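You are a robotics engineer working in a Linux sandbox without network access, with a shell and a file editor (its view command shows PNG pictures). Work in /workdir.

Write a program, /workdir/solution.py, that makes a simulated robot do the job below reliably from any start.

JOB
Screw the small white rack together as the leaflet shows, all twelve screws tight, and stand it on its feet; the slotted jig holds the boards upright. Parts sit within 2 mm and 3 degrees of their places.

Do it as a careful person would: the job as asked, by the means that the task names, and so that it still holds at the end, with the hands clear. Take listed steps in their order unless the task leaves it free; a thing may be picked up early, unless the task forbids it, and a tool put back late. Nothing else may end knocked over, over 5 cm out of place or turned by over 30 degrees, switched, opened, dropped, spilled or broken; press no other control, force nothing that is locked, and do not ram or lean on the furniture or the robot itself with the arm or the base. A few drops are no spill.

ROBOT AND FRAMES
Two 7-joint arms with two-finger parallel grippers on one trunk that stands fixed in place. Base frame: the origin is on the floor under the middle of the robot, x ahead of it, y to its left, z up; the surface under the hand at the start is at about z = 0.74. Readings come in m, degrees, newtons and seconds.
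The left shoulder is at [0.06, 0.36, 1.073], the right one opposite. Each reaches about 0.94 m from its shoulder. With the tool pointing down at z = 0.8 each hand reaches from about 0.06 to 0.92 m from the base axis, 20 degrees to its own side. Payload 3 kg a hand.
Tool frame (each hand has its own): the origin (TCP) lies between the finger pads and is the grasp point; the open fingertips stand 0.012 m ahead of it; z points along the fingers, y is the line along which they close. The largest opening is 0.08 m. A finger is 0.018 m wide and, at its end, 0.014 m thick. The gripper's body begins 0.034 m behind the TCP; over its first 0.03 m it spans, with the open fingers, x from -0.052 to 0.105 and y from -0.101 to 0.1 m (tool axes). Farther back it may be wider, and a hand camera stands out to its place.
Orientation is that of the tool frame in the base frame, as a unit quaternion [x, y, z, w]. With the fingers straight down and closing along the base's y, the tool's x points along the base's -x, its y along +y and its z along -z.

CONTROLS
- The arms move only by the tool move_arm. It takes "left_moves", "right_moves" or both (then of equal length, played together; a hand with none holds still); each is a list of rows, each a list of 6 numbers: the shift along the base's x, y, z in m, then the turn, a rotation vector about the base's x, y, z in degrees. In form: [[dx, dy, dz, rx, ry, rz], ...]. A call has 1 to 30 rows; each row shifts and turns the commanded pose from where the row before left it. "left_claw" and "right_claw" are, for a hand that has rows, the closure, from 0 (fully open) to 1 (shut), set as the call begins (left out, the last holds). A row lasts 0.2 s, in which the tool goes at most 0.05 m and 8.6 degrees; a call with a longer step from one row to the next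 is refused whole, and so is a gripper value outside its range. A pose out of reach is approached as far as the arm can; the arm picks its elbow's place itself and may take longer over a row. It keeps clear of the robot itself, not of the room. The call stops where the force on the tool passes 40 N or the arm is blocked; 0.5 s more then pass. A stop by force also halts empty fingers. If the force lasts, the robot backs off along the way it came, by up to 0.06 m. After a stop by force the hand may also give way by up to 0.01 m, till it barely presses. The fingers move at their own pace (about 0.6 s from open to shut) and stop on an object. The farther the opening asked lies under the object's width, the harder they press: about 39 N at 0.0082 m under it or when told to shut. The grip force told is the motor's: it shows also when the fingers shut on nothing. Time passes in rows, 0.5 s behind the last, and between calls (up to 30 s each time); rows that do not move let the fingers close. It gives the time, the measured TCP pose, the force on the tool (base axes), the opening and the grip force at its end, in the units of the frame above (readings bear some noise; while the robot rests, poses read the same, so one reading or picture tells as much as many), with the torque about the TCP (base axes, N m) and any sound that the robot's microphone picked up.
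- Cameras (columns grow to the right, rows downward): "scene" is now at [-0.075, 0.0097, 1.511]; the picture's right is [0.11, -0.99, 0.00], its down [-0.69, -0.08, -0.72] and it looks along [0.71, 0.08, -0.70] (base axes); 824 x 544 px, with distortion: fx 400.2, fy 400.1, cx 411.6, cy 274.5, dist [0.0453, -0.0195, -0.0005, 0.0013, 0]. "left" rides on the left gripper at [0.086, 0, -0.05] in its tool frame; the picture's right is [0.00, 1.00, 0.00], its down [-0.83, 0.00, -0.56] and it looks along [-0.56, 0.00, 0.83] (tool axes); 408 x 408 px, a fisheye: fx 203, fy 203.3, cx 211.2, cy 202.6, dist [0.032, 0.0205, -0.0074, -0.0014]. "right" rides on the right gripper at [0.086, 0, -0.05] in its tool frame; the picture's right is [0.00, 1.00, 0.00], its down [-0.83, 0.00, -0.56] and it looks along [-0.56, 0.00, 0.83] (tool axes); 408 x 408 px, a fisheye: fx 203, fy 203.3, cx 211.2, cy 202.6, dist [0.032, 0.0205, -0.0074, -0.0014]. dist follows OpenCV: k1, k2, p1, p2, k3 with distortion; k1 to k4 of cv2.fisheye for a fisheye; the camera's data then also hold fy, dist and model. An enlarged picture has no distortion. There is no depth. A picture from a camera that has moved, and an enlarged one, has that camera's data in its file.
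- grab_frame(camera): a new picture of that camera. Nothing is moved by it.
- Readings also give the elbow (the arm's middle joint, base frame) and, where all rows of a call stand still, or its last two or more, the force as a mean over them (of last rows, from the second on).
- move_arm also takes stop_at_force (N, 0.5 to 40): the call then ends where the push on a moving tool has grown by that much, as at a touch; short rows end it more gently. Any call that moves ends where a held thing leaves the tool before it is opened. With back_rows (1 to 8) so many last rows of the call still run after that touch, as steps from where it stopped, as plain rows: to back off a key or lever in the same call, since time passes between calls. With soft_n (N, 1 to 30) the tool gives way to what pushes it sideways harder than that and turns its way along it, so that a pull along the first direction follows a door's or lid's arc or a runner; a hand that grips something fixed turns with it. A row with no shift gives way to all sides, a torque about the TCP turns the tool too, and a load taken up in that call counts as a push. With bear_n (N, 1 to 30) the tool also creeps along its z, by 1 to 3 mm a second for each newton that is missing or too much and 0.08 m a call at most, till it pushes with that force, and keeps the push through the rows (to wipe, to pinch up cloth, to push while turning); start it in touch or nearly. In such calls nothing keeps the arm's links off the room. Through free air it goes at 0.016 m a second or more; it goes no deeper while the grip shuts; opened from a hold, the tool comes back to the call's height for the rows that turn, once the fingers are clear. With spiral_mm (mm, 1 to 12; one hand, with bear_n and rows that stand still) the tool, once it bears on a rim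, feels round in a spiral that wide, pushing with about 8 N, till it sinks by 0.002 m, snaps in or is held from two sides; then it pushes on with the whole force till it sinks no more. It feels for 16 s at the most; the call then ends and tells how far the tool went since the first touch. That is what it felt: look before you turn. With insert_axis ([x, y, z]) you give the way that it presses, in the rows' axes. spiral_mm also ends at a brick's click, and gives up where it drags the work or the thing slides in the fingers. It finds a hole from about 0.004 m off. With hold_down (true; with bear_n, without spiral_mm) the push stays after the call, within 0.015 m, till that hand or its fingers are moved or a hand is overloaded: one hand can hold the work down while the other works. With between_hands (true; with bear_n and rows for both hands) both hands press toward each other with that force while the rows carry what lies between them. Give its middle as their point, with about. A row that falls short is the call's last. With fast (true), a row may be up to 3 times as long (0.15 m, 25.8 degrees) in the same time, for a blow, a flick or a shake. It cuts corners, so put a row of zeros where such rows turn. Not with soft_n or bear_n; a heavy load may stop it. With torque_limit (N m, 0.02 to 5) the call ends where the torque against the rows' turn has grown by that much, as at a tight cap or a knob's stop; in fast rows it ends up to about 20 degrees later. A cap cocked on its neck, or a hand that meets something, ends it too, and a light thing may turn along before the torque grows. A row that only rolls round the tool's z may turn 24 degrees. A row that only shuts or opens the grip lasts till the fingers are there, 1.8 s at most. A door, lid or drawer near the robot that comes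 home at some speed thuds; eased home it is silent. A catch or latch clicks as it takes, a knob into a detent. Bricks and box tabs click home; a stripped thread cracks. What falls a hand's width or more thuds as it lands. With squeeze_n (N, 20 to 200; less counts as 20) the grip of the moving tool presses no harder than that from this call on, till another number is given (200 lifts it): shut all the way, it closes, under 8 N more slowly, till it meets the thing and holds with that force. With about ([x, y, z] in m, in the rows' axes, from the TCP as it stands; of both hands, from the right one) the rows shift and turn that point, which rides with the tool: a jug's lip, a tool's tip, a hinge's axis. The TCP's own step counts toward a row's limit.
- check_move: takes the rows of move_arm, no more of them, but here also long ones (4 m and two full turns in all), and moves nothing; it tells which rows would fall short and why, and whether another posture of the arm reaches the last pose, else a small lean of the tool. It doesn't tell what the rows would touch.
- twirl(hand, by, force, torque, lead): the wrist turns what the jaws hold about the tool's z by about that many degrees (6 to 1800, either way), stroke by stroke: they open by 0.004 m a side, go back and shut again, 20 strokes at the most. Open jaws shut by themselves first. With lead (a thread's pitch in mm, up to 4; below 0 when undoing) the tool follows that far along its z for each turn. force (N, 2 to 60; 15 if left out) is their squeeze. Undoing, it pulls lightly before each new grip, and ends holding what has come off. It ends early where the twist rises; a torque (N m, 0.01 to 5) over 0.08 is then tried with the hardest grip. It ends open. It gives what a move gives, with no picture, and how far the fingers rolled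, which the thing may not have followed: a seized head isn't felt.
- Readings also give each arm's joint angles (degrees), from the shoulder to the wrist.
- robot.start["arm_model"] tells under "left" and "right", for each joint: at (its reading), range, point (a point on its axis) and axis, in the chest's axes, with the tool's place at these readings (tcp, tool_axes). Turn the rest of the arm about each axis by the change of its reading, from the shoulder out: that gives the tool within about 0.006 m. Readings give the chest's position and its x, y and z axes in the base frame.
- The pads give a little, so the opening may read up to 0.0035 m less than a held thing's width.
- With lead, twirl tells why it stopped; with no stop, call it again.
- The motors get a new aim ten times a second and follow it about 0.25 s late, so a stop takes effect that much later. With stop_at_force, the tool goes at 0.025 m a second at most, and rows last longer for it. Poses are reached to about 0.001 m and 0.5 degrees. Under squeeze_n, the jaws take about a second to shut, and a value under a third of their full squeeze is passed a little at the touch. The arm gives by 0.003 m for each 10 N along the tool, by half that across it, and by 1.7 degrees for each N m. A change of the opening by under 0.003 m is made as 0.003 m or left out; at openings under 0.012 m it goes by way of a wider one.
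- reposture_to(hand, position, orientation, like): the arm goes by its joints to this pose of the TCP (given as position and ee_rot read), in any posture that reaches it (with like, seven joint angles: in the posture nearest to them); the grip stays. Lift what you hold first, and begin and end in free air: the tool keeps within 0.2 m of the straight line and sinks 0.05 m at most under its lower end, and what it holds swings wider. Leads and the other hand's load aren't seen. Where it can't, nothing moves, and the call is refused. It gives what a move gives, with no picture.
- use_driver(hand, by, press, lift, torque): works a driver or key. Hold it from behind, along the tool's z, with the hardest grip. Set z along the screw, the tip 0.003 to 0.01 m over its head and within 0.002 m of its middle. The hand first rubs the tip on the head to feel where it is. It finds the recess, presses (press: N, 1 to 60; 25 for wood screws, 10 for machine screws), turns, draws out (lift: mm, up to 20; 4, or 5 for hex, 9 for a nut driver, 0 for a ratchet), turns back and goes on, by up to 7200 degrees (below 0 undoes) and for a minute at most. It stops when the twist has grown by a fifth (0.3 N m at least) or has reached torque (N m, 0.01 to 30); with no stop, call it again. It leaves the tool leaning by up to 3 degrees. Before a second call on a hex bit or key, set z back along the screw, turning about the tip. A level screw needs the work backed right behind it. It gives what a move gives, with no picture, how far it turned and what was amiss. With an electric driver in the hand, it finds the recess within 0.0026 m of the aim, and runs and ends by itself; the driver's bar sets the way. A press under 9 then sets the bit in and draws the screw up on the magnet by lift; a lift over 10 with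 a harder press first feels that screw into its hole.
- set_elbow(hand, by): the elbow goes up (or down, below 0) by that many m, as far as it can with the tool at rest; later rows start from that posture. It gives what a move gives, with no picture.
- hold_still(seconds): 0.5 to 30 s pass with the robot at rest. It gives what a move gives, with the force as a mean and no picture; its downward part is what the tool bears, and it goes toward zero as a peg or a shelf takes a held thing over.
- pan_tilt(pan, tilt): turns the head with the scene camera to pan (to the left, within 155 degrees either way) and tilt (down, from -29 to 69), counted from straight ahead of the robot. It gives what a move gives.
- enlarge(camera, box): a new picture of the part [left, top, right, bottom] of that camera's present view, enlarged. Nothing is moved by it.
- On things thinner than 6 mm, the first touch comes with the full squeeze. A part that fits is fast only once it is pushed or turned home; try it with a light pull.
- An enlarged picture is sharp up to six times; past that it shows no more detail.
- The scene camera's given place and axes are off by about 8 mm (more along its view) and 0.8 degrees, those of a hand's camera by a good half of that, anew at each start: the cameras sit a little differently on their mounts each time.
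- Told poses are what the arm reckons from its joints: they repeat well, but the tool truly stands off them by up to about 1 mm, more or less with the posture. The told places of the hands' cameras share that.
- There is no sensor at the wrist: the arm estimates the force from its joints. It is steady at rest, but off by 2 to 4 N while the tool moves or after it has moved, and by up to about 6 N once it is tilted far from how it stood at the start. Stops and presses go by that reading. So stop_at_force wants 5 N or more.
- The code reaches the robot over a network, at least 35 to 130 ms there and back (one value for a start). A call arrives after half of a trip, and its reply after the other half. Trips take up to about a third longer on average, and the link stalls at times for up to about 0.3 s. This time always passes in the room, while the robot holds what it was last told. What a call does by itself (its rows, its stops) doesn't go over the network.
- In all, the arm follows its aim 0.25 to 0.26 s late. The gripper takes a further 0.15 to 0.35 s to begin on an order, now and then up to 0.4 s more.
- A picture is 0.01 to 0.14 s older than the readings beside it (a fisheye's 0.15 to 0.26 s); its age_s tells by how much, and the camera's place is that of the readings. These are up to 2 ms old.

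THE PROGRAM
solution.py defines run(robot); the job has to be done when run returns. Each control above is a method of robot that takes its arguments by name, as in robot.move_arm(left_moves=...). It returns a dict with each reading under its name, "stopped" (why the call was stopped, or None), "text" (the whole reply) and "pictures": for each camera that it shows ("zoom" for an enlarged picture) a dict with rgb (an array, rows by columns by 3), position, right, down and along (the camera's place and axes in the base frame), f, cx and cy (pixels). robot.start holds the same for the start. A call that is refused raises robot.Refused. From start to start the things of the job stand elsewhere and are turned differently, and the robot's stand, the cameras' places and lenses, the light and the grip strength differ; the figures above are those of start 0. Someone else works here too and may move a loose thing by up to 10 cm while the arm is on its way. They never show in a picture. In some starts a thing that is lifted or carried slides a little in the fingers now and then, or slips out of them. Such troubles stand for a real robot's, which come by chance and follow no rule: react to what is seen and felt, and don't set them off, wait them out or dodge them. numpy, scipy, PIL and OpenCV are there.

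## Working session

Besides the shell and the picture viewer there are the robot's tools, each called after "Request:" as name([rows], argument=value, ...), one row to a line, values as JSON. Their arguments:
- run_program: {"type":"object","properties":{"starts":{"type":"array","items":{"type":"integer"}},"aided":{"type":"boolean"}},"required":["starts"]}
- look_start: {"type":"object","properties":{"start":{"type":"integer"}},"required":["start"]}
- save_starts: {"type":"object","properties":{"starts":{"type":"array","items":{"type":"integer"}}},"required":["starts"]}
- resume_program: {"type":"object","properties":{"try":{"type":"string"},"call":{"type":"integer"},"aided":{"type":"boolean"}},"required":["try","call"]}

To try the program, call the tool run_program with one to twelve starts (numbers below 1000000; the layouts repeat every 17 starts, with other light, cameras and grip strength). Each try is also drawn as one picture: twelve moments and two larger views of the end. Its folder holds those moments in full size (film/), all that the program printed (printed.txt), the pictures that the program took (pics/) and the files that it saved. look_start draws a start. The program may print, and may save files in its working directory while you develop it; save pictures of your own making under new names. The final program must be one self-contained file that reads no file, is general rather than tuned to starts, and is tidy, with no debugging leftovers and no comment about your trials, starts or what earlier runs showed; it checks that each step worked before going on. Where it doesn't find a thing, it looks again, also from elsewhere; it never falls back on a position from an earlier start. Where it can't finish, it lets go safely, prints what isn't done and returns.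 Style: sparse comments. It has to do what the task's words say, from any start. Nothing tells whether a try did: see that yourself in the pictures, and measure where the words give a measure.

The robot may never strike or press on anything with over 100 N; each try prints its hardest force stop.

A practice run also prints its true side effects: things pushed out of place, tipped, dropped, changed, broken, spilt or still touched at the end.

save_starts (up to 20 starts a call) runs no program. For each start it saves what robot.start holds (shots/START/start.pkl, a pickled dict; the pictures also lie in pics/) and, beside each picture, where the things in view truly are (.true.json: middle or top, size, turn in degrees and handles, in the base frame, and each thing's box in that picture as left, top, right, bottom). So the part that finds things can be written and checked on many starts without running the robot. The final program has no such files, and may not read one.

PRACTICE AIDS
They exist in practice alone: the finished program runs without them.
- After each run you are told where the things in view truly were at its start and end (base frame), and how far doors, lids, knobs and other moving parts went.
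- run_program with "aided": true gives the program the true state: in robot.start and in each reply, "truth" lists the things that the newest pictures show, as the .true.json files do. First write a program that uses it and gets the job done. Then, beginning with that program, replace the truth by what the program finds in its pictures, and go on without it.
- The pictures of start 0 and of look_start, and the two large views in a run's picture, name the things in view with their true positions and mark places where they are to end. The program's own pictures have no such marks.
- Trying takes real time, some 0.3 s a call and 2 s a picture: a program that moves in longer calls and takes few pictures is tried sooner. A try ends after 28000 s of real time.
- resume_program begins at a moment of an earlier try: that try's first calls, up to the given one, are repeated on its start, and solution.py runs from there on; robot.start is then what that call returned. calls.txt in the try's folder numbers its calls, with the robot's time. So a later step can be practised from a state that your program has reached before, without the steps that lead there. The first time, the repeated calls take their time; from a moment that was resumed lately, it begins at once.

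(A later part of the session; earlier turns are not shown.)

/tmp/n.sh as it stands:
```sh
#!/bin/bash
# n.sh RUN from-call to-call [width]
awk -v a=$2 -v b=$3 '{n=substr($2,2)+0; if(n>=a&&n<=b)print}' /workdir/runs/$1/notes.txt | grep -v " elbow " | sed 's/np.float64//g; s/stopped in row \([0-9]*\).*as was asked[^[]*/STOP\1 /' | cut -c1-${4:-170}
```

```bash
cd /workdir; cat src/i_screws.py src/j_driving.py
```

```text
# ---------------------------------------------------------------- handling screws

HEAD = np.array([0, 0, -0.0006])
PROUD = SCREW_LENGTH - THICK
CARRY_TILT, HOVER, APEX, FAIR = 25, 0.03, 0.053, 8
LANES = [(x, y, BLOCK) for ys in ((0.012, -0.05), (-0.019, -0.078)) for x in (-0.079, -0.122, -0.036) for y in ys]
LANDINGS = [(0, 0.008, 0.008), (1, 0.021, 0.008), (3, 0.006, 0.006), (3, 0.024, 0.006)]
STUD = Boxes([(-0.005, 0.005), (-0.005, 0.005), (0, PROUD)])
RACK_SPACE = Boxes([(-0.075, 0.07), (-0.16, 0.19), (-JIG_HEIGHT, 0.16)])


def tiles(arm, pose, half, size=0.19):
    """Close pictures that cover a rectangle."""
    xs, ys = (np.linspace(-h, h, 1 + int(np.ceil(2 * h / size))) for h in half)
    return [arm.look(pose(rectangle(x, y)[:, 0]), 6) for x in zip(xs, xs[1:]) for y in zip(ys, ys[1:])]


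def stands(screw):
    return screw.R[2, 2] > 0.9


def lying(head, yaw):
    return Pose(head, spin(Z * yaw) @ spin(-Y * 90))


def rolled(screw, degrees):
    """A lying screw rolls like a cone, round a point beyond its tip."""
    return screw.turned(spin(Z * degrees), screw(-Z * APEX))


def pinches(screw, holder, direct, boxes, limit):
    """Tool poses that take a screw, as (cost, pose, opening), the best first.

    The fingertips stand on a floor, and the pads swing a lying screw into line as they shut.
    A direct pinch is one by the head, with the tip pointing away from the camera."""
    way = heading(-screw.R[:, 2])
    if stands(screw):
        return [(abs(yaw) / 90, Pose.holding(Z * 0.005, screw(HEAD), attitude(yaw, tilt)), 0.015)
                for yaw in sorted(range(-90, 91, 15), key=abs) for tilt in (20, 15)]
    spine = screw(np.linspace(HEAD, TIP, 31))
    radii = np.interp(np.arange(31), [0, 3], [HEAD_RADIUS, SHANK_RADIUS])
    found = []
    for yaw, tilt in itertools.product(way + np.arange(-12, 13, 6) if direct else holder.yaw + np.arange(0, 360, 7.5),
                                       (0, 5, -6, 8, 12, -12, 15, 25, -35, -45)):
        R, slope, skew = attitude(yaw, tilt), np.sin(np.radians(tilt)), abs(wrap(yaw - way, 180))
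        slant = min(skew / (12 if direct else 35), 1.8) ** 2 + (tilt / 14) ** 2
        if slant > limit or HAND.at(Pose.holding(Z * 0.008, spine[12], R)).gap(boxes) < -0.016:
            continue
        along, y, _ = (spine @ attitude(yaw)).T
        for k, offset in itertools.product([0] if direct else [0, 10, 17, 23], (0, -0.003, 0.003, -0.0055, 0.0055, -0.0075, 0.0075)):
            x = along - along[k] + offset
            between = np.nonzero(abs(x) < 0.0105 + radii)[0]
            for floor in holder.p[2] + np.array([0, PLATE, BLOCK]):
                bites = spine[:, 2] - floor - 0.009 * abs(slope) + np.clip(x, -0.009, 0.009) * slope
                if not (0.002 if direct else 0.0005) < bites[k] < 0.012:
                    continue
                low, high = (y - radii)[between].min(), (y + radii)[between].max()
                cost = (slant + (offset / 0.004) ** 2 + 2.5 * (k > 0)
                        + 3 * (abs(x[[0, -1]]).max() < 0.012) + max(0, 2 - bites[k] / 0.001)
                        + skew / 45 * np.clip(1 - bites[between[[0, -1]]].min() / 0.0007, 0, 3))
                pad = np.array([offset, y[k] - (low + high) / 2, FINGERTIP - bites[k]])
                found.append((cost, Pose.holding(pad, spine[k], R), max(high - low + 0.005, 0.013)))
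    return sorted(found, key=lambda pinch: pinch[0])


class Picker(Toolkeeper):
    """Finds the screws and picks them up."""

    def __init__(self, robot):
        super().__init__(robot)
        self.used, self.scans, self.counted = 0, 0, False
        self.failures, self.mirages, self.raked = [], [], []

    @property
    def screws(self):
        return [thing for thing in self.things if thing.shape is SCREW]

    def obstacles(self, without=()):
        return sum((STUD.at(self.frame.pose @ Pose(HOLES[k])) for k in self.loose), super().obstacles(without))

    def floor_at(self, point):
        floor = self.table
        for thing in (self.holder, self.jig):
            boxes = thing.shape.solid
            under = (abs(thing.pose.local(point) - boxes.c) < boxes.h)[:, :2].all(1)
            floor = np.max(thing.pose.p[2] + (boxes.c + boxes.h)[under, 2], initial=floor)
        return floor

    def rest(self, pose, within=0.003):
        """A lying screw's pose with its ends put on the floor under them, where they nearly are."""
        ends = [end + Z * (gap if abs(gap := self.floor_at(end) + height - end[2]) < within else 0)
                for end, height in ((pose.p, HEAD_RADIUS), (pose(TIP), SHANK_RADIUS))]
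        return screw_at(*ends)

    def failed_at(self, pose):
        return sum(np.linalg.norm(tool(Z * FINGERTIP) - pose(TIP / 3)) < 0.018 for tool in self.failures)

    def judge(self, views, guess, cover):
        """The pose of a screw that may lie near the guess, and how likely it is one; a real one rests on something."""
        flat, best = self.rest(guess), (guess, 0)
        for start, free, less in ((flat, freedom(flat, (X, Y), [Z]), 0), (guess, FREE[:5], 0.035)):
            if best[1] < 0.93:
                pose, score = fit_screw(views, start, cover, free, crown=4)
                lift = min(end[2] - radius - self.floor_at(end) for end, radius in ((pose.p, HEAD_RADIUS), (pose(TIP), SHANK_RADIUS)))
                amiss = max(0, lift - 0.002, -0.003 - lift) + max(0, -0.0015 - SCREW.solid.at(pose).gap(self.holder.solid))
                best = max(best, (pose, score - less - 45 * amiss), key=lambda fit: fit[1])
        x, y, z = self.jig.pose.local(best[0](TIP / 2))
        in_slot = max(abs(x) / 0.055, abs(y) / 0.12, abs(wrap(y, PITCH)) / 0.011, abs(z) / 0.01) < 1
        return best[0], best[1] - in_slot - 0.1 * sum(overlap(best[0], mirage) > 0.3 for mirage in self.mirages)

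    def count_screws(self, views, areas):
        """The screws that the views show, as (pose, how likely), no more than are left."""
        holder, cover = self.holder.pose, self.others(*self.screws).grown([0.0012, 0.0012, -0.001])
        found = [(Pose(head), 1) for head in holder(HOLDER.holes) + Z * (PLATE + SCREW_LENGTH - BLOCK)
                 if head_shows(views, head, cover) > 0.75]
        guesses = [screw.pose for screw in self.screws if not stands(screw.pose)]
        guesses += [pose for area in areas for pose, _ in lying_screws(views, *area, cover)]
        fits = [self.judge(views, guess, cover) for guess in guesses if likeness(views, guess, cover) > 0.3]
        for pose, score in sorted(fits, key=lambda fit: 0.03 * self.failed_at(fit[0]) - fit[1]):
            if score > 0.72 and all(overlap(pose, other) < 0.5 for other, _ in found):
                found.append((self.rest(pose), score))
        return found[:2 * len(HOLES) - self.used]

    def scan_holder(self):
        """Find the holder and the screws that are not in the rack yet, each time from somewhat other places."""
        arm, holder, views = self.right, self.holder, []
        shift, self.scans = (0, 0.03, -0.03)[self.scans % 3], self.scans + 1
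        self.park(self.left)
        for ahead, sideways in ((-0.14, 0.13), (0.03, 0.16), (0.04, 0.03), (0.01, -0.15), (-0.14, -0.13)):
            if self.take_stance(arm, holder.pose([ahead + shift, sideways - shift, 0]), (0, 15, -1, 0.31, 0)):
                views += tiles(arm, holder.pose @ Pose(-X * 0.025), (0.19, 0.18))
        if not self.fit(holder, views, reach=0.008):
            self.sight(arm, holder, FROM_ABOVE)
            raise Trouble('the screw holder is not where it was')
        self.hand_driver.pose, self.driver.pose = holder.pose, holder.pose @ Pose(DRIVER_HOLE)
        areas = [(holder.pose([-0.04, 0, 0]), (0.2, 0.24)), *((holder.pose(Z * height), (0.15, 0.1)) for height in (PLATE, BLOCK))]
        found = self.count_screws(views, areas)
        if sum(score > 0.78 for _, score in found) < 2 * len(HOLES) - self.used:
            middle = self.work_place.at_height(self.table) + X * 0.05
            for ahead, sideways in itertools.product((-0.1, 0.12), (-0.15, 0.12)):
                if self.take_stance(arm, middle([ahead, sideways + shift, 0]), (0, 15, -1, 0.42, 0)):
                    views += tiles(arm, middle + [ahead + 0.05, sideways, 0], (0.15, 0.18))
            found = self.count_screws(views, areas + [(middle.p, (0.17, 0.3)), (self.jig.pose.p, (0.07, 0.14))])
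        self.things = [thing for thing in self.things if thing.shape is not SCREW] + [Thing(SCREW, pose) for pose, _ in found]
        self.note('screws', len(found), [(*holder.pose.local(p.p).round(3), round(heading(-p.R[:, 2])), round(s, 2)) for p, s in found])
        self.counted, self.mirages = True, self.mirages if found else []

    def update_screws(self):
        """After a mishap, put down what the fingers still hold and count the screws anew."""
        arm = self.right
        if arm.held is self.driver:
            self.return_driver()
        if not self.counted:
            arm.held = None
            if arm.aim.p[2] < self.table + 0.06:
                arm.back_off(Z * 0.03, step=0.012)
            self.empty_fingers()
        if not self.counted or not self.screws:
            self.scan_holder()

    def plan_pinch(self, screw, direct, more=Boxes(), limit=40):
        """The cheapest pinch, where a tight place and each like pinch that has failed add to the cost; or None."""
        arm, walls = self.right, self.others(*self.screws) + more
        close = walls.near(screw.pose.p, 0.2)
        neighbours = sum((thing.solid for thing in self.screws if thing is not screw), Boxes())
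        best, limit = None, min(limit, 3.5) if direct else limit
        for cost, pose, opening in pinches(screw.pose, self.holder.pose, direct, close, limit):
            if cost >= limit:
                break
            gap = fingers(opening).at(pose + Z * 0.003).gap(close)
            if gap < 0.0003 or (gap := min(gap, HAND.at(pose).gap(close) - 0.0015)) < 0.0003:
                continue
            jaws = Boxes([(-0.009, 0.009), (-opening / 2 - 0.015, opening / 2 + 0.015), (0, FINGERTIP)]).at(pose)
            cost += max(0, 0.002 - gap) / 0.0007 + 4 * np.clip(1 - jaws.gap(neighbours) / 0.0015, 0, 2)
            cost += sum(1 + 5 * (distance < 0.004 and angle < 10) for distance, angle in map(pose.apart, self.failures)
                        if distance < 0.03)
            column = [pose.back(HOVER) + Z * z for z in np.arange(0, 0.2, 0.015)]
            if (cost < limit and sum((arm.hand(above, opening, False) for above in column), Boxes()).gap(walls) > 0.003
                    and self.room(arm, [pose + Z * 0.003, *column[::5]], walls, opening) > 0):
                best, limit = (cost, pose, opening), cost
        return best

    def spot(self, screw, half):
        """Measure a screw from where the hand is, searching so far around."""
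        arm, pose, upright = self.right, screw.pose, stands(screw.pose)
        view = arm.look(screw.corners(half * np.array([1, 1, 0.7])))
        cover = self.others(screw).grown([0.001, 0.001, -0.0005]) + arm.hand(view.tool)
        floor = np.r_[pose.p[:2], self.floor_at(pose(TIP / 3))]
        guesses = [(pose, 0.7)] + [(self.rest(other), 0) for other, _ in lying_screws([view], floor, half, cover) if not upright]
        fits = [fit_screw([view], guess, cover, freedom(guess, (X, Y), [] if upright else [Z]), unseen=unseen)
                for guess, unseen in guesses]
        fits = [fit for fit in fits if all(overlap(fit[0], other.pose) < 0.5 for other in self.screws if other is not screw)]
        found, score = max(fits, key=lambda fit: fit[1] - 5 * fit[0].apart(pose)[0], default=(pose, 0))
        self.note('spot', round(score, 2), (found.p - pose.p) * 1e3, round(heading(-found.R[:, 2]) - heading(-pose.R[:, 2])))
        if score < 0.5:
            self.mirages.append(pose)
            raise Trouble('the screw is not where it was')
        screw.pose = found

    def pinch(self, screw, pose, opening):
        """Take the screw and lift it."""
        arm, before, upright = self.right, screw.pose, stands(screw.pose)
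        self.counted = False
        self.failures.append(pose)
        self.note('pinch', (pose.local(before([[0, 0, 0], TIP])) * 1e3).round().tolist(), round(heading(-pose.R[:, 0])))
        up = Z if upright else -pose.R[:, 2]
        self.travel(arm, pose + up * HOVER, width=opening, margin=0.003, rest=2)
        self.spot(screw, 0.012)
        fitted = screw.pose
        if max(np.linalg.norm(fitted(end) - before(end)) for end in (HEAD, TIP / 2)) > 0.004:
            self.settled()
            raise Trouble('the screw has rolled')
        pose = pose + (fitted.p - before.p) * [1, 1, 0]
        arm.move(pose + up * 0.006, step=0.005, rest=2, stop_at_force=12)
        arm.settle(pose + up * 0.006, Z * FINGERTIP, 1)
        arm.move(arm.aim - up * (0.006 if upright else 0.011), step=0.003, feel=True, stop_at_force=6)
        self.note('down', (arm.told.p - pose.p) * 1e3)
        self.pinching()
        tool = arm.told
        arm.back_off(up * (HOVER + 0.012 * upright), step=0.012)
        self.note('width', arm.width)
        if arm.width < SHUT:
            raise Trouble('the fingers missed the screw')
        depths = np.linspace(0, SCREW_LENGTH, 31)
        spine = tool.local(fitted(-Z * depths[:, None]))
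        if arm.width > 0.012:
            k, way = 15, heading(-fitted.R[:, 2])
        else:
            k = 0 if arm.width > 0.0045 else abs(spine[:, 0]).argmin()
            way = heading(tool.R[:, 0] * np.sign(spine[-1, 0] - spine[0, 0]))
        held = tool(spine[k] * [1, 0, 1])
        screw.pose = Pose.flat(*held, heading(-tool.R[:, 0])) if upright else lying(held - level(way) * depths[k], way)
        arm.hold(screw, tool)

    def settled(self):
        """The last pinch has done no harm, and all screws are accounted for."""
        self.failures.pop()
        self.counted = True

    def pinching(self):
        """Shut the fingers, and tell whether something is between them."""
        self.right.move(width=0, squeeze_n=20, feel=True)
        return self.right.width > SHUT

    def let_go_of_screw(self, width):
        self.right.release(width)
        self.right.back_off(Z * 0.03, step=0.012)
        if self.pinching():
            raise Trouble('the screw clings to a finger')

    def free_lane(self, R):
        """A place on the block for the pinched screw and the tool's pose; R is the attitude that points it ahead."""
        arm, holder, boxes = self.right, self.holder.pose, self.obstacles()
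        head, width = arm.grip.p if arm.held else Z * FINGERTIP, arm.width + 0.009
        others = sum((screw.solid for screw in self.screws if screw is not arm.held), Boxes())
        for turn, lane in itertools.product((0, 180), LANES):
            place = lying(holder(lane) + Z * HEAD_RADIUS, holder.yaw + turn)
            turned = spin(Z * (holder.yaw + turn)) @ R
            pose = Pose.holding(head, place.p, turned).at_height(self.table + BLOCK + reach_down(turned))
< truncated lines 262-423 >
...3.5):
                screw, upright = plan[0], stands(plan[0].pose)
                laid_out = screw.pose.p[2] > self.table + BLOCK
                self.pinch(*plan)
                if (0.005 if laid_out else 0.0063) < self.right.width < 0.0085:
                    if not upright:
                        self.pivot()
                    return screw
                if upright:
                    raise Trouble('the screw is not held by its head')
                self.put_aside(screw)
            elif not self.free_up(self.screws):
                self.counted = False
                break
        raise Trouble('no screw is within reach')


# ---------------------------------------------------------------- setting screws

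class Fitter(Picker):
    """Stands the screws in their holes."""

    def __init__(self, robot):
        super().__init__(robot)
        self.frame_moved, self.offered = False, False

    def watch(self, point):
        """Put the left camera where it sees the point from the side."""
        arm = self.left
        for yaw, tilt, distance in itertools.product((-80, -65), (35, 25, 45), (0.34, 0.42)):
            pose = viewpoint(point, yaw, tilt, 70 - tilt, distance)
            if self.room(arm, [pose], self.obstacles() + self.right.body(), OPEN) > 0.02:
                if arm.aim.apart(pose)[0] > 0.005:
                    self.travel(arm, pose, OPEN, 0.015, rest=2)
                return
        raise Trouble('the left camera cannot get a side view')

    def sight_hole(self, hole, points):
        """Pictures from both hands and the hole's place in them; the left one is shifted to agree with the right one."""
        views = [arm.look(points) for arm in (self.right, self.left)]
        pixels = [find_hole(view, Pose(hole), COUNTERSINK, 0.008) for view in views]
        if all(pixel is not None for pixel in pixels):
            rays, apart = [view.rays(pixel) for view, pixel in zip(views, pixels)], views[1].pose.p - views[0].pose.p
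            near, far = np.linalg.lstsq(np.c_[rays[0], -rays[1]], apart, rcond=None)[0]
            seen, miss = views[0].pose.p + rays[0] * near, rays[0] * near - rays[1] * far - apart
            self.note('hole', (seen - hole) * 1e3, miss * 1e3)
            views[1].pose += miss
            self.frame_moved |= np.linalg.norm(seen - hole) > 0.003
            if np.linalg.norm(miss) < 0.003:
                return views, seen
        self.frame_moved = True
        raise Trouble('the hole is not where it was')

    def check_screw(self, views):
        """Measure how the screw hangs in the fingers."""
        arm, tool, best = self.right, views[0].tool, (None, 0)
        for lean, yaw in [(0, 0), *itertools.product((16, 32), range(0, 360, 45))]:
            if best[1] < 0.9:
                fit = fit_screw(views, (tool @ arm.grip).turned(spin(level(yaw) * lean)), arm.hand(tool, load=False),
                                reaches=(0.005, 0.0025, 0.0012, 0.0008), unseen=0.7, rim=0, crown=0)
                best = max(best, fit, key=lambda fit: fit[1])
        if best[1] < 0.7:
            raise Trouble('the screw is not in the fingers')
        self.note('in hand', round(best[1], 2), (best[0].p - (tool @ arm.grip).p) * 1e3, spin_of(best[0].R @ (tool @ arm.grip).R.T))
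        arm.grip = tool.inverse() @ best[0]

    def occupied(self, hole):
        """Whether the left camera sees a screw standing in the hole."""
        view, pose = self.left.look(hole + STUD.grown(0.015).corners()), Pose(hole + Z * (PROUD - 0.002))
        return fit_screw([view], pose, self.frame.solid, freedom(pose, (X, Z), [Y]))[1] > 0.32

    def straighten(self, R, hole):
        """The attitude that holds the screw as upright as there is room for, and how deep it can then go."""
        arm, boxes = self.right, self.obstacles()
        lean = spin_of(spin_between(R @ arm.grip.R[:, 2], Z))
        for left, depth in ((0, 0.013), (0, 0.01), (4, 0.009), (8, 0.008)):
            turned = spin(lean * max(0, 1 - left / (np.linalg.norm(lean) + 1e-9))) @ R
            pose = Pose.holding(arm.grip(TIP), hole - Z * depth, turned)
            if arm.hand(pose, 0.016, False).gap(boxes) > 0.001 and arm.links.easy(pose, 1) is not None:
                return turned, depth
        raise Trouble('the screw does not hang upright')

    def lower_screw(self, screw, hole):
        """Stand the held screw in the hole and let go of it."""
        arm = self.right
        self.travel(arm, self.upright_over(hole, SCREW_LENGTH + 0.02, 0.033), margin=0.005)
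        arm.move(arm.aim - Z * 0.012, step=0.008, rest=2)
        for _ in range(3):
            views, hole = self.sight_hole(hole, np.vstack([screw.corners(0.005), hole - Z * 0.008]))
            self.check_screw(views)
            tip = arm.grip(TIP)
            R, deepest = self.straighten(views[0].tool.R, hole)
            arm.settle(Pose.holding(tip, hole + Z * 0.003, R), tip)
            self.offered = True
            arm.move(arm.aim - Z * (0.003 + deepest), step=0.003, feel=True, stop_at_force=7)
            depth = hole[2] - arm.told(tip)[2]
            self.note('in', depth * 1e3, deepest)
            if depth > 0.65 * deepest:
                return self.let_go_of_screw(0.016)
            arm.back_off(Z * (depth + 0.008), step=0.005, rest=2)
        raise Trouble('the screw does not go into its hole')

    def set_screw(self, index):
        """See to it that a screw stands in a hole of the frame."""
        self.update_screws()
        if self.frame_moved:
            self.park(self.right)
            self.sight(self.left, self.frame, FROM_ABOVE, FLAT)
            self.frame_moved = False
        hole, rung = self.frame.pose([HOLES[index], HOLES[index] * X])
        self.watch(rung)
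        if self.offered and self.occupied(hole):
            self.counted = False
        else:
            self.offered, screw = False, self.take_screw()
            self.watch(rung)
            self.lower_screw(screw, hole)
            self.things.remove(screw)
            self.settled()
        self.loose.append(index)
        self.used, self.offered = self.used + 1, False


# ---------------------------------------------------------------- driving screws

RECESS, BIT_RADIUS = 0.003, 0.0029
AROUND = [(0, 0), (-1, 0), (1, 0), (0, 1), (0, -1), (-1.4, 1.2), (1.4, -1.2), (1.4, 1.2), (-1.4, -1.2)]
HOLE_RIM, HEAD_RIM = (COUNTERSINK, 3, 115), (HEAD_RADIUS, 65, 180)


def rim_marks(view, disc, pose, reach, cover):
    """Marks on a dark disc, given as its radius and the span of angles from the camera's side that are free."""
    near = heading(pose.local(view.pose.p))
    spokes = np.array([level(near + sign * angle) for angle in range(*disc[1:], 6) for sign in (-1, 1)])
    return trace(view, pose, spokes * disc[0], np.cross(Z, spokes), reach, cover, dark=True)


def find_rim(views, place, disc):
    pose, share, _ = refine(disc, views, Pose(place), FREE[:len(views) + 1], (0.003, 0.0015, 0.0006), rim_marks)
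    return pose.p if share > 0.65 else None


def find_stud(views, hole):
    """Where a hole and the head of the screw in it are, as the second of two views shows them."""
    places = [find_rim([view], hole, HOLE_RIM) for view in views]
    if any(place is None for place in places):
        raise Trouble('the hole is not where it was')
    views[0].pose += places[1] - places[0]
    for height in (0.0145, 0.009, 0.003):
        head = find_rim(views, places[1] + Z * height, HEAD_RIM)
        if head is not None and np.linalg.norm((head - places[1])[:2]) < 0.0035:
            return places[1], head
    raise Trouble('no screw shows in the hole')


def find_bit(view, pose, pitch=0.0002):
    """A point on the ray to the tip of a bit near the pose, which shows dark before the white frame."""
    side = unit(np.cross(Z, pose.local(view.pose.p)))
    points = grid(pose @ Pose(R=np.c_[side, Z, np.cross(side, Z)]), (0.011, 0.024), pitch)
    plan = cv2.GaussianBlur(view.plan(points)[..., 2], (0, 0), 1)
    y, x = np.mgrid[-15:33, -25:26] * pitch
    outside = abs(x) - np.minimum(0.0003 + 0.42 * y, BIT_RADIUS)
    score = 1.0
    for sign in (-1, 1):
        light, dark = ((sign * x >= 0) & (abs(outside - band) < 0.0006) for band in (0.0006, -0.0006))
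        dark &= y > 0
        score *= np.maximum(cv2.matchTemplate(plan, np.float32(light / light.sum() - dark / dark.sum()), cv2.TM_CCORR), 0)
    _, contrast, _, (column, row) = cv2.minMaxLoc(score)
    if contrast < 0.2 ** 2:
        raise Trouble('the tip of the bit does not show')
    return points[row + 15, column + 25]


class Driller(Fitter):
    """Works the electric driver."""

    def around(self, step):
        yaw = self.driver.pose.yaw
        return [(level(yaw) * along + level(yaw + 90) * across) * step for along, across in AROUND]

    def gauge_bit(self, rung):
        """Measure where the bit's tip is in the hand: by a picture of it before a rung, and by a touch on that."""
        arm = self.right
        hover = self.upright_over(rung, PROUD + 0.014, 0.035)
        tip, ray = hover(arm.grip.p), hover.R @ (arm.grip.p - arm.mount.p)
        self.travel(arm, hover + (rung - tip + ray * (tip - rung)[2] / ray[2]), margin=0.005, rest=2)
        view = arm.look(self.driver.pose(Boxes([(-0.012, 0.012), (-0.012, 0.012), (-0.005, 0.015)]).corners()))
        ray = view.tool.local(find_bit(view, view.tool @ arm.grip)) - arm.mount.p

        def place_tip(longer):
            axis = arm.grip.R[:, 2]
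            tip = arm.mount.p + ray * ((arm.grip.p - arm.mount.p) @ axis - longer) / (ray @ axis)
            self.note('bit', arm.grip.local(tip) * 1e3)
            arm.grip = Pose(tip, spin_between(arm.grip.p, tip) @ arm.grip.R)

        place_tip(0)
        above = Pose.holding(arm.grip.p, rung + Z * 0.008, arm.aim.R)
        if not (arm.move(above + Z * 0.012, above, step=0.005, feel=True, stop_at_force=6)
                or arm.move(above - Z * 0.02, step=0.0015, feel=True, stop_at_force=6)):
            raise Trouble('the frame is not felt under the bit')
        longer = arm.exact()(arm.grip.p)[2] - rung[2]
        arm.back_off(Z * (PROUD + 0.014), step=0.015)
        if abs(longer) > 0.012:
            raise Trouble('the frame is not felt under the bit')
        place_tip(longer)

    def look_at_stud(self, index, sides=(0.07, 0)):
        arm, views, expected = self.right, [], self.frame.pose(HOLES[index])
        hover = self.upright_over(expected, PROUD + 0.014, 0.035)
        for side in sides:
            self.travel(arm, hover - hover.R[:, 1] * side, margin=0.005, rest=2)
            views.append(arm.look(expected + STUD.grown(0.01).corners()))
        hole, head = find_stud(views, expected)
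        self.note('stud', index, (hole - expected) * 1e3, (head - hole) * 1e3)
        self.frame.pose += (hole - expected) / 2
        return hole, head

    def seat_bit(self, head):
        arm = self.right
        for offset in self.around(0.0012)[:5]:
            arm.move(arm.aim + (head + offset + Z * 0.003 - self.bit()), step=0.008, rest=2)
            self.aim_bit(head + offset + Z * 0.003)
            arm.move(arm.aim - Z * 0.006, step=0.002, rest=5, bear_n=5, **DOWN)
            depth = head[2] - self.bit()[2]
            self.note('seat', (self.bit() - head) * 1e3, arm.force)
            if RECESS / 2 < depth < RECESS + 0.003:
                return
            arm.back_off(Z * (depth + 0.003), step=0.003)
            if depth > RECESS:
                break
        arm.move(arm.aim + Z * 0.012)
        raise Trouble('the bit does not find the recess')

    def start_screw(self, pilot):
        """Hang a screw that stands beside its pilot hole over it by the bit's magnet, and press till it bites."""
        arm, start = self.right, self.bit()[2]
        for offset in self.around(0.0013):
            arm.back_off(Z * 0.004, step=0.002, rest=2)
            self.aim_bit(np.r_[pilot[:2], start + 0.001] + offset)
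            arm.move(arm.aim - Z * 0.002, arm.aim - Z * 0.004 - level(self.driver.pose.yaw) * 0.001, step=0.001)
            arm.move(rest=10, bear_n=12, **DOWN)
            self.note('pressed', (self.bit() - pilot) * 1e3, arm.force)
            if self.bit()[2] < start - 0.002:
                return
        arm.back_off(Z * 0.008, step=0.002)
        raise Trouble('the screw does not bite')

    def run_driver(self, depth):
        """Press on the seated driver, which starts it, till it stalls; gives the height of its tip then."""
        arm = self.right
        arm.move(arm.aim - Z * depth, step=0.0006, bear_n=24, **DOWN)
        for _ in range(8):
            last = self.bit()[2]
            arm.move(rest=8, bear_n=28, **DOWN)
            self.note('run', (self.bit()[2] - self.frame.pose.p[2]) * 1e3, arm.force, arm.reading('wrist_torque'))
            if self.bit()[2] > last - 0.0003:
                break
        stalled = self.bit()[2]
        arm.back_off(Z * 0.012, step=0.004)
        arm.move(arm.aim + Z * 0.022)
        return stalled

    def drive(self, index):
        """Drive a screw till the driver stalls with its head flush."""
        self.take_driver()
        if self.frame_moved:
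            self.sight(self.right, self.frame, PAST_DRIVER, FLAT)
        self.frame_moved = True
        self.gauge_bit(self.frame.pose(HOLES[index] * X))
        hole, head = self.look_at_stud(index)
        self.frame_moved, proud = False, head[2] - hole[2]
        if proud < 0.005 and index not in self.begun:
            self.loose.remove(index)
            self.used, self.counted = self.used - 1, False
            return
        self.seat_bit(head)
        if proud > PROUD - 0.0015:
            self.start_screw(hole + self.misses[index] * (not self.tight))
        self.begun.add(index)
        sunk = hole[2] - self.run_driver(min(proud, PROUD - 0.003))
        self.frame_moved = True
        hole, head = self.look_at_stud(index, (0, 0.07))
        self.frame_moved = False
        if sunk < RECESS - 0.0015 or head[2] > hole[2] + 0.0022:
            raise Trouble('the screw does not go home')
        self.loose.remove(index)
        self.tight.append(index)

    def screw_frame(self):
        """Fix the frame that lies on the boards, from the bottom board to the top one."""
        self.begun = set()
        for _ in range(4):
            for index in sorted(range(len(HOLES)), key=lambda k: self.frame.pose(HOLES[k]) @ [0.3, 1, 0]):
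                if index not in self.loose + self.tight:
                    self.persist(self.set_screw, index, tries=8)
            self.park(self.left)
            for index in sorted(self.loose):
                self.persist(self.drive, index, tries=6)
                if index not in self.tight:
                    break
            self.persist(self.return_driver)
            self.persist(self.square_driver)
            if len(self.tight) == len(HOLES):
                return
        raise Trouble('screws keep falling out of their holes')
```

```bash
cd /workdir; sed -n 258,428p src/i_screws.py
```

```text
        for turn, lane in itertools.product((0, 180), LANES):
            place = lying(holder(lane) + Z * HEAD_RADIUS, holder.yaw + turn)
            turned = spin(Z * (holder.yaw + turn)) @ R
            pose = Pose.holding(head, place.p, turned).at_height(self.table + BLOCK + reach_down(turned))
            if (SCREW.solid.at(place).gap(others) > 0.008 and fingers(width).at(pose).gap(others) > 0.001
                    and self.room(arm, [pose + Z * z for z in (0.01, 0.03)], boxes, width) > 0.002):
                return self.rest(place), pose
        raise Trouble('there is no room for the screw on the holder')

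    def empty_fingers(self):
        """Drop what the fingers hold on the block; a screw that clings to a pad is wiped off on it."""
        arm = self.right
        for tilt, lowest in ((-25, 0.016), (-30, -0.004), (25, -0.004)):
            if not self.pinching():
                return
            pose = self.free_lane(attitude(0, tilt))[1]
            self.travel(arm, pose + Z * 0.04, margin=0.005)
            arm.move(pose + Z * 0.016, step=0.012)
            arm.release(min(arm.width + 0.009, OPEN))
            arm.move(pose + Z * lowest, step=0.003, feel=True, stop_at_force=10)
            arm.back_off(Z * 0.03, step=0.012)

    def put_aside(self, screw):
        """Lay the pinched screw where it can be pinched directly."""
        arm = self.right
        place, pose = self.free_lane(lying(0 * X, 0).R @ arm.grip.R.T)
        self.travel(arm, pose + Z * 0.025, margin=0.005)
        arm.move(pose + Z * 0.005, step=0.012)
        arm.move(pose - Z * 0.004, step=0.003, feel=True, stop_at_force=6)
        self.let_go_of_screw(arm.width + 0.009)
        screw.pose = place
        self.spot(screw, 0.03)
        self.note('laid')
        self.settled()

    def strokes(self, screw):
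        """Ways to roll a screw or shove its head with the driver's bit, as (cost, the driver's path, the screw's pose then)."""
        walls, start = self.others(self.driver, *self.screws), screw.pose
        neighbours = sum((thing.solid for thing in self.screws if thing is not screw), Boxes())
        gear = DRIVER.solid + self.right.hand(DRIVER_GRIP, 0.042, load=False)
        leeway = min(0.003, SCREW.solid.at(start + Z * 0.005).gap(walls) - 1e-4)
        outward = level(heading(start.p - self.right.links.shoulder))
        leans = [spin(np.cross(outward, Z) * lean) @ spin(Z * self.holder.pose.yaw) for lean in (0, 6, 12, 18)]
        R = next((R for R in leans if self.right.links.easy(Pose(start.p + outward * 0.025 + Z * 0.1, R) @ DRIVER_GRIP)
                  is not None), leans[-1])
        for sign, (cost, depth, landing) in itertools.product((1, -1), LANDINGS):
            path, height = [], start(-Z * depth)[2] - 0.0022
            for angle, behind in [(0, landing)] + [(angle, 0.0046) for angle in range(6, 80, 6)]:
                end = rolled(start, sign * angle)
                bit = rolled(end, -sign * np.degrees(behind / (APEX - depth)))(-Z * depth)
                height = height if angle else max(height, self.floor_at(bit) + 0.0008)
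                path.append(Pose(bit, R).at_height(height))
                if (gear.at(path[-1] + Z * 0.003).gap(walls) < 0 or SCREW.solid.at(end + Z * 0.005).gap(walls) < leeway
                        or self.right.links.easy(path[-1] @ DRIVER_GRIP) is None
                        or not angle and (DRIVER.solid.at(path[0]).gap(neighbours) < -0.001 or height > bit[2])):
                    break
                cost += 0.05 + 1.5 * (angle > 0 and SCREW.solid.at(end).gap(neighbours) < 0.001)
                if angle and angle % 12 == 0:
                    yield cost, list(path), self.rest(end, 0.1)
        for turn, aside in itertools.product((-15, 15), (0, 0.001)):
            way = level(heading(-start.R[:, 2]) + turn)
            first = start.p + start.R[:, 2] * 0.007 + np.cross(Z, way) * aside * np.sign(turn) - Z * 0.0025
            path = [Pose(first + way * far, R) for far in np.arange(0, 0.045, 0.004)]
            if all(gear.at(pose + Z * 0.003).gap(walls) > -0.0005 for pose in path):
                yield 14 + 500 * aside, path, self.rest(start + way * 0.025, 0.1)

    def plan_stroke(self, screw):
        """The stroke after which a screw is easiest to pinch, if that beats pinching it now."""
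        plan = self.plan_pinch(screw, False)
        start, best, limit = screw.pose, None, plan[0] - 1 if plan else 60
        for cost, path, end in sorted(self.strokes(screw), key=lambda stroke: stroke[0]):
            screw.pose = end
            cost += 4 * sum(path[0].apart(done)[0] < 0.004 for done in self.raked)
            plan = self.plan_pinch(screw, False, limit=min(limit - cost, 20))
            nearer = np.subtract(*(np.linalg.norm(pose.p - self.right.links.shoulder) for pose in (start, end)))
            cost += plan[0] if plan else 35 - nearer / 0.004
            if cost < limit:
                best, limit = (cost, path, end), cost
        screw.pose = start
        return best

    def rake(self, screws):
        """Roll screws out of corners with the driver's bit; tells whether any could be."""
        arm, paths = self.right, []
        for screw in screws:
            if not stands(screw.pose) and (stroke := self.plan_stroke(screw)):
                self.note('stroke', round(stroke[0], 1), len(stroke[1]), self.holder.pose.local(screw.pose.p).round(3))
                paths.append(stroke[1])
                screw.pose, self.counted = stroke[2], False
        if not paths:
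            return False
        self.raked += [path[0] for path in paths]
        self.persist(self.take_driver)
        try:
            for path in paths:
                path = [arm.carrying(pose) for pose in path]
                self.travel(arm, path[0] + Z * 0.03, margin=0.003)
                arm.move(path[0] + Z * 0.008, step=0.012, rest=2)
                arm.settle(path[0] + Z * 0.008, arm.grip.p, 1)
                slip = arm.aim.p - path[0].p - Z * 0.008
                if not arm.move(arm.aim - Z * 0.008, step=0.003, feel=True, stop_at_force=6):
                    self.note('raked', arm.move(*(Pose(pose.p + slip, arm.aim.R) for pose in path[1:]), step=0.002, feel=True, stop_at_force=8))
                arm.back_off(Z * 0.03, step=0.012)
        finally:
            self.persist(self.return_driver)
        return True

    def cheapest(self, screws, direct, limit):
        """The screw that is easiest to pinch, with the tool's pose and the opening; or None."""
        best = None
        for screw in sorted(screws, key=lambda screw: -screw.pose.p[2]):
            if limit > 0.5 and (plan := self.plan_pinch(screw, direct, limit=limit)):
                best, limit = (screw, *plan[1:]), plan[0]
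        if best:
            self.note('cost', direct, round(limit, 1), self.holder.pose.local(best[0].pose.p).round(3))
        return best

    def free_up(self, screws, insist=True):
        """Move one of the screws, or one in their way, to a lane, or else roll them; tells whether anything was done."""
        near = [other for other in self.screws if other in screws or other.pose.p[2] < self.table + BLOCK
                and any(other.solid.gap(screw.solid) < 0.02 for screw in screws)]
        plan = self.cheapest(screws, False, FAIR / 2) or self.cheapest(near, False, FAIR)
        if insist and not plan:
            if len(self.raked) < 24 and self.rake(screws):
                return True
            plan = self.cheapest(screws, False, 25)
        if plan:
            self.pinch(*plan)
            self.put_aside(plan[0])
        return bool(plan)

    def gather_screws(self):
        """Take away the screws that the rack would keep the hand from."""
        rack = RACK_SPACE.at(self.work_place) + JIG.solid.at(self.jig_home or self.jig.pose)
        for _ in range(16):
            self.update_screws()
            awkward = [screw for screw in self.screws if self.holder.pose.local(screw.pose(TIP / 2))[1] > -0.02
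                       and self.failed_at(screw.pose) < 5 and not self.plan_pinch(screw, True, rack)]
            if not self.free_up(awkward, self.jig_home is not None):
                break
        self.park(self.right)

    def pivot(self):
        """Swing the pinched screw upright by drawing it over an edge of the holder's block."""
        arm, holder, head = self.right, self.holder.pose, self.right.grip.p
        for x, y, turn in ((-0.1375, 0, 0), (-0.1375, -0.045, 0), (-0.1375, 0.045, 0), (-0.0925, -0.09, 90)):
            edge, yaw = holder([x, y, BLOCK]), holder.yaw + turn
            path = [Pose.holding(head, edge - level(yaw) * back + Z * up, attitude(yaw, tilt)) for back, up, tilt in (
                (0.032, 0.008, -33), (0.022, 0.01, -33), (0.014, 0.017, -33), (0.002, 0.021, -33), (0.002, 0.021, CARRY_TILT))]
            if all(arm.links.easy(pose) is not None and arm.hand(pose, load=False).gap(self.obstacles()) > 0.002 for pose in path):
                break
        else:
            raise Trouble('no edge of the holder is free')
        self.travel(arm, path[0] + Z * 0.025, margin=0.004)
        arm.raise_elbow()
        arm.move(path[0], step=0.012)
        arm.move(*path[1:], step=0.004, turn=6, about=head)
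        arm.move(arm.aim + Z * 0.025 - level(yaw) * 0.004, step=0.012)
        arm.grip = Pose(head, attitude(0, CARRY_TILT).T)
        self.note('pivoted', arm.joints)

    def take_screw(self):
        """Bring a screw upright into the right hand."""
        for _ in range(8):
            self.update_screws()
            if plan := self.cheapest(self.screws, True, 3.5):
                screw, upright = plan[0], stands(plan[0].pose)
                laid_out = screw.pose.p[2] > self.table + BLOCK
                self.pinch(*plan)
                if (0.005 if laid_out else 0.0063) < self.right.width < 0.0085:
                    if not upright:
```

```bash
cd /workdir; /tmp/n.sh 051_start76 1085 1215 170 | head -120
```

```text
1524.8 #1087 in 13.25808693667685 0.013
1528.4 #1090 cost False 4.3 [-0.085 -0.091  0.006]
1528.4 #1090 pinch [[-23.0, -4.0, 6.0], [7.0, 2.0, 8.0]] 67
1539.9 #1093 spot 0.9 [-2.0789 -2.5604  0.    ] -1
1543.6 #1096 down [0.4702 0.1333 1.4449]
1546.9 #1098 width 0.0028
1558.7 #1106 spot 0.87 [ 1.3434 -0.0364  0.    ] 1
1558.7 #1106 laid
1558.7 #1106 cost True 0.0 [-0.078  0.012  0.032]
1558.7 #1106 pinch [[1.0, 0.0, 8.0], [-29.0, 0.0, 10.0]] 1
1567.7 #1110 spot 0.99 [ 0.7331 -0.2553  0.    ] 0
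1571.6 #1113 down [-0.4076  0.4519  0.4336]
1574.5 #1115 width 0.0068
1584.1 #1119 pivoted [ 15.9  23.8  -6.1 144.5   9.7 -12.7   1. ]
1589.6 #1123 hole [-0.6186  0.9865 -0.8829] [-1.1937  0.3899 -1.8561]
1589.6 #1123 in hand 1.0 [-0.0383  0.5048 -0.5772] [-2.0104  0.5142  0.0099]
1594.5 #1128 in 13.321685853955323 0.013
1600.3 #1132 cost False 7.6 [ 0.012 -0.07   0.012]
1600.3 #1132 pinch [[26.0, -9.0, 4.0], [-1.0, 3.0, 13.0]] 22
1609.2 #1135 spot 0.89 [1.5704 2.3499 0.    ] 2
1613.0 #1138 down [ 0.6479 -0.0207  1.5661]
1616.4 #1140 width 0.0028
1626.5 #1148 spot 1.0 [-1.0129 -0.1574  0.    ] -1
1626.5 #1148 laid
1626.5 #1148 cost True 0.0 [-0.08   0.012  0.032]
1626.5 #1148 pinch [[1.0, 0.0, 8.0], [-29.0, 0.0, 10.0]] -1
1629.5 #1151 spot 0.98 [0.0189 0.4638 0.    ] 0
1634.6 #1155 down [-0.305   0.4913  0.4211]
1638.0 #1157 width 0.0064
1647.5 #1161 pivoted [ 15.1  23.9  -5.8 144.8   7.2 -13.5   3. ]
1652.9 #1165 hole [ 6.563   4.0862 -0.5124] [-1.0674  0.4699 -1.5101]
1652.9 #1165 in hand 0.98 [ 0.3019  0.3684 -0.5963] [-18.9983  -8.2632   3.2207]
1657.0 #1169 in 13.892841066505124 0.013
1667.3 #1177 edges second frame 419 0.97 [0.6174 0.0114 0.9383] [ -0.    -0.   -92.46]
1671.1 #1178 cost False 5.2 [ 0.005 -0.045  0.012]
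1671.1 #1178 pinch [[-20.0, 13.0, 7.0], [2.0, -6.0, 11.0]] -165
1681.5 #1182 spot 0.36 [-0.9912  1.1674  0.    ] 8
1681.5 #1182 the screw is not where it was; trying again
1706.2 #1213 edges holder 604 0.66 [ 0.7298 -0.2986  0.7389] [ 0.    0.   -0.58]
1706.2 #1213 holes holder 12 1.0 [ 0.7302 -0.2985  0.7388] [ 0.    0.   -0.57]
1706.2 #1213 screws 1 [((0.006), (-0.044), (0.012), 54, (0.89))]
1730.5 #1214 cost False 6.2 [ 0.006 -0.044  0.012]
1730.5 #1214 pinch [[3.0, -10.0, 9.0], [-14.0, 15.0, 12.0]] -1
```

```bash
cd /workdir; cat /tmp/e1.py; python3 /tmp/e1.py 051 2>&1 | grep -i -A6 "76" | cut -c1-260 | head -30; grep -n -E "^ *(113[0-9]|114[0-9])\b" runs/051_start76/calls.txt | cut -c1-200 | head -30; head -3 runs/051_start76/calls.txt | cut -c1-200; cat /tmp/v.py
```

```text
import pickle,glob,sys,numpy as np,re
# shifts of the top frame during the screw steps
for run in sorted(glob.glob(f'/workdir/runs/{sys.argv[1]}_*')):
    L=pickle.load(open(f'{run}/log.pkl','rb')); out=[]; last=None
    for l in L:
        if l['tag'] not in('s8','s11'): last=None; continue
        T=[t for t in l['truth'] or [] if 'ladder' in t['name'] and 'size' in t and t['centre'][2]>0.9]
        if not T: continue
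        c=np.r_[np.array(T[0]['centre'][:2])*1e3,T[0]['yaw']]
        if last is None: last=(c,l['n'])
        if abs(c-last[0]).max()>1.5: out.append(f"{l['tag']} #{last[1]}-{l['n']} {(c-last[0]).round().astype(int).tolist()}"); last=(c,l['n'])
        else: last=(last[0],l['n'])
    print(run[-11:],' | '.join(out))
051_start76 s11 #1137-1148 [4, 3, -2] | s11 #1286-1290 [-1, 3, 0] | s11 #1327-1331 [-3, -1, -2] | s11 #1340-1345 [1, 4, 0]
051_start77 
051_start78 s11 #1145-1167 [-3, 1, -2]
051_start79 s11 #1839-1848 [-2, 1, -2]
1130:1130 1597.2 s move_arm
1131:1131 1598.7 s move_arm
1132:1132 1600.3 s move_arm
1133:1133 1605.3 s set_elbow
1134:1134 1609.2 s move_arm
1135:1135 1609.3 s enlarge
1136:1136 1611.5 s move_arm
1137:1137 1611.6 s enlarge
1138:1138 1613.0 s move_arm
1139:1139 1615.2 s move_arm
1140:1140 1616.4 s move_arm
1141:1141 1617.3 s set_elbow
1142:1142 1620.2 s move_arm
1143:1143 1621.3 s move_arm
1144:1144 1622.7 s move_arm
1145:1145 1623.9 s move_arm
1146:1146 1625.1 s move_arm
1147:1147 1626.5 s move_arm
1148:1148 1626.6 s enlarge
1149:1149 1628.1 s set_elbow
1 1.1 s pan_tilt
2 1.2 s grab_frame
3 4.7 s move_arm
exec(open('/workdir/dev/off.py').read())
run=glob.glob(f'/workdir/runs/{sys.argv[1]}')[0]; ns=list(map(int,sys.argv[2].split(','))); word=sys.argv[3] if len(sys.argv)>3 else None
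L=pickle.load(open(f'{run}/log.pkl','rb')); fs=sorted(glob.glob(f'{run}/pics/*zoom.png'),key=lambda f:int(os.path.basename(f).split('_')[0]))[-len(L):]
ims=[]
for l,f in zip(L,fs):
    if l['n'] in ns:
        im=cv2.imread(f); im=cv2.resize(im,(int(400*im.shape[1]/im.shape[0]),400),interpolation=cv2.INTER_AREA); cv2.putText(im,str(l['n']),(5,20),0,0.7,(0,255,255),2); ims.append(im)
        if word: print(l['n'],[(t['centre'],t.get('yaw'),t.get('tilt')) for t in l['truth'] or [] if any(w in t['name'] for w in word.split(',')) and 'size' in t])
tile(ims,3)
```

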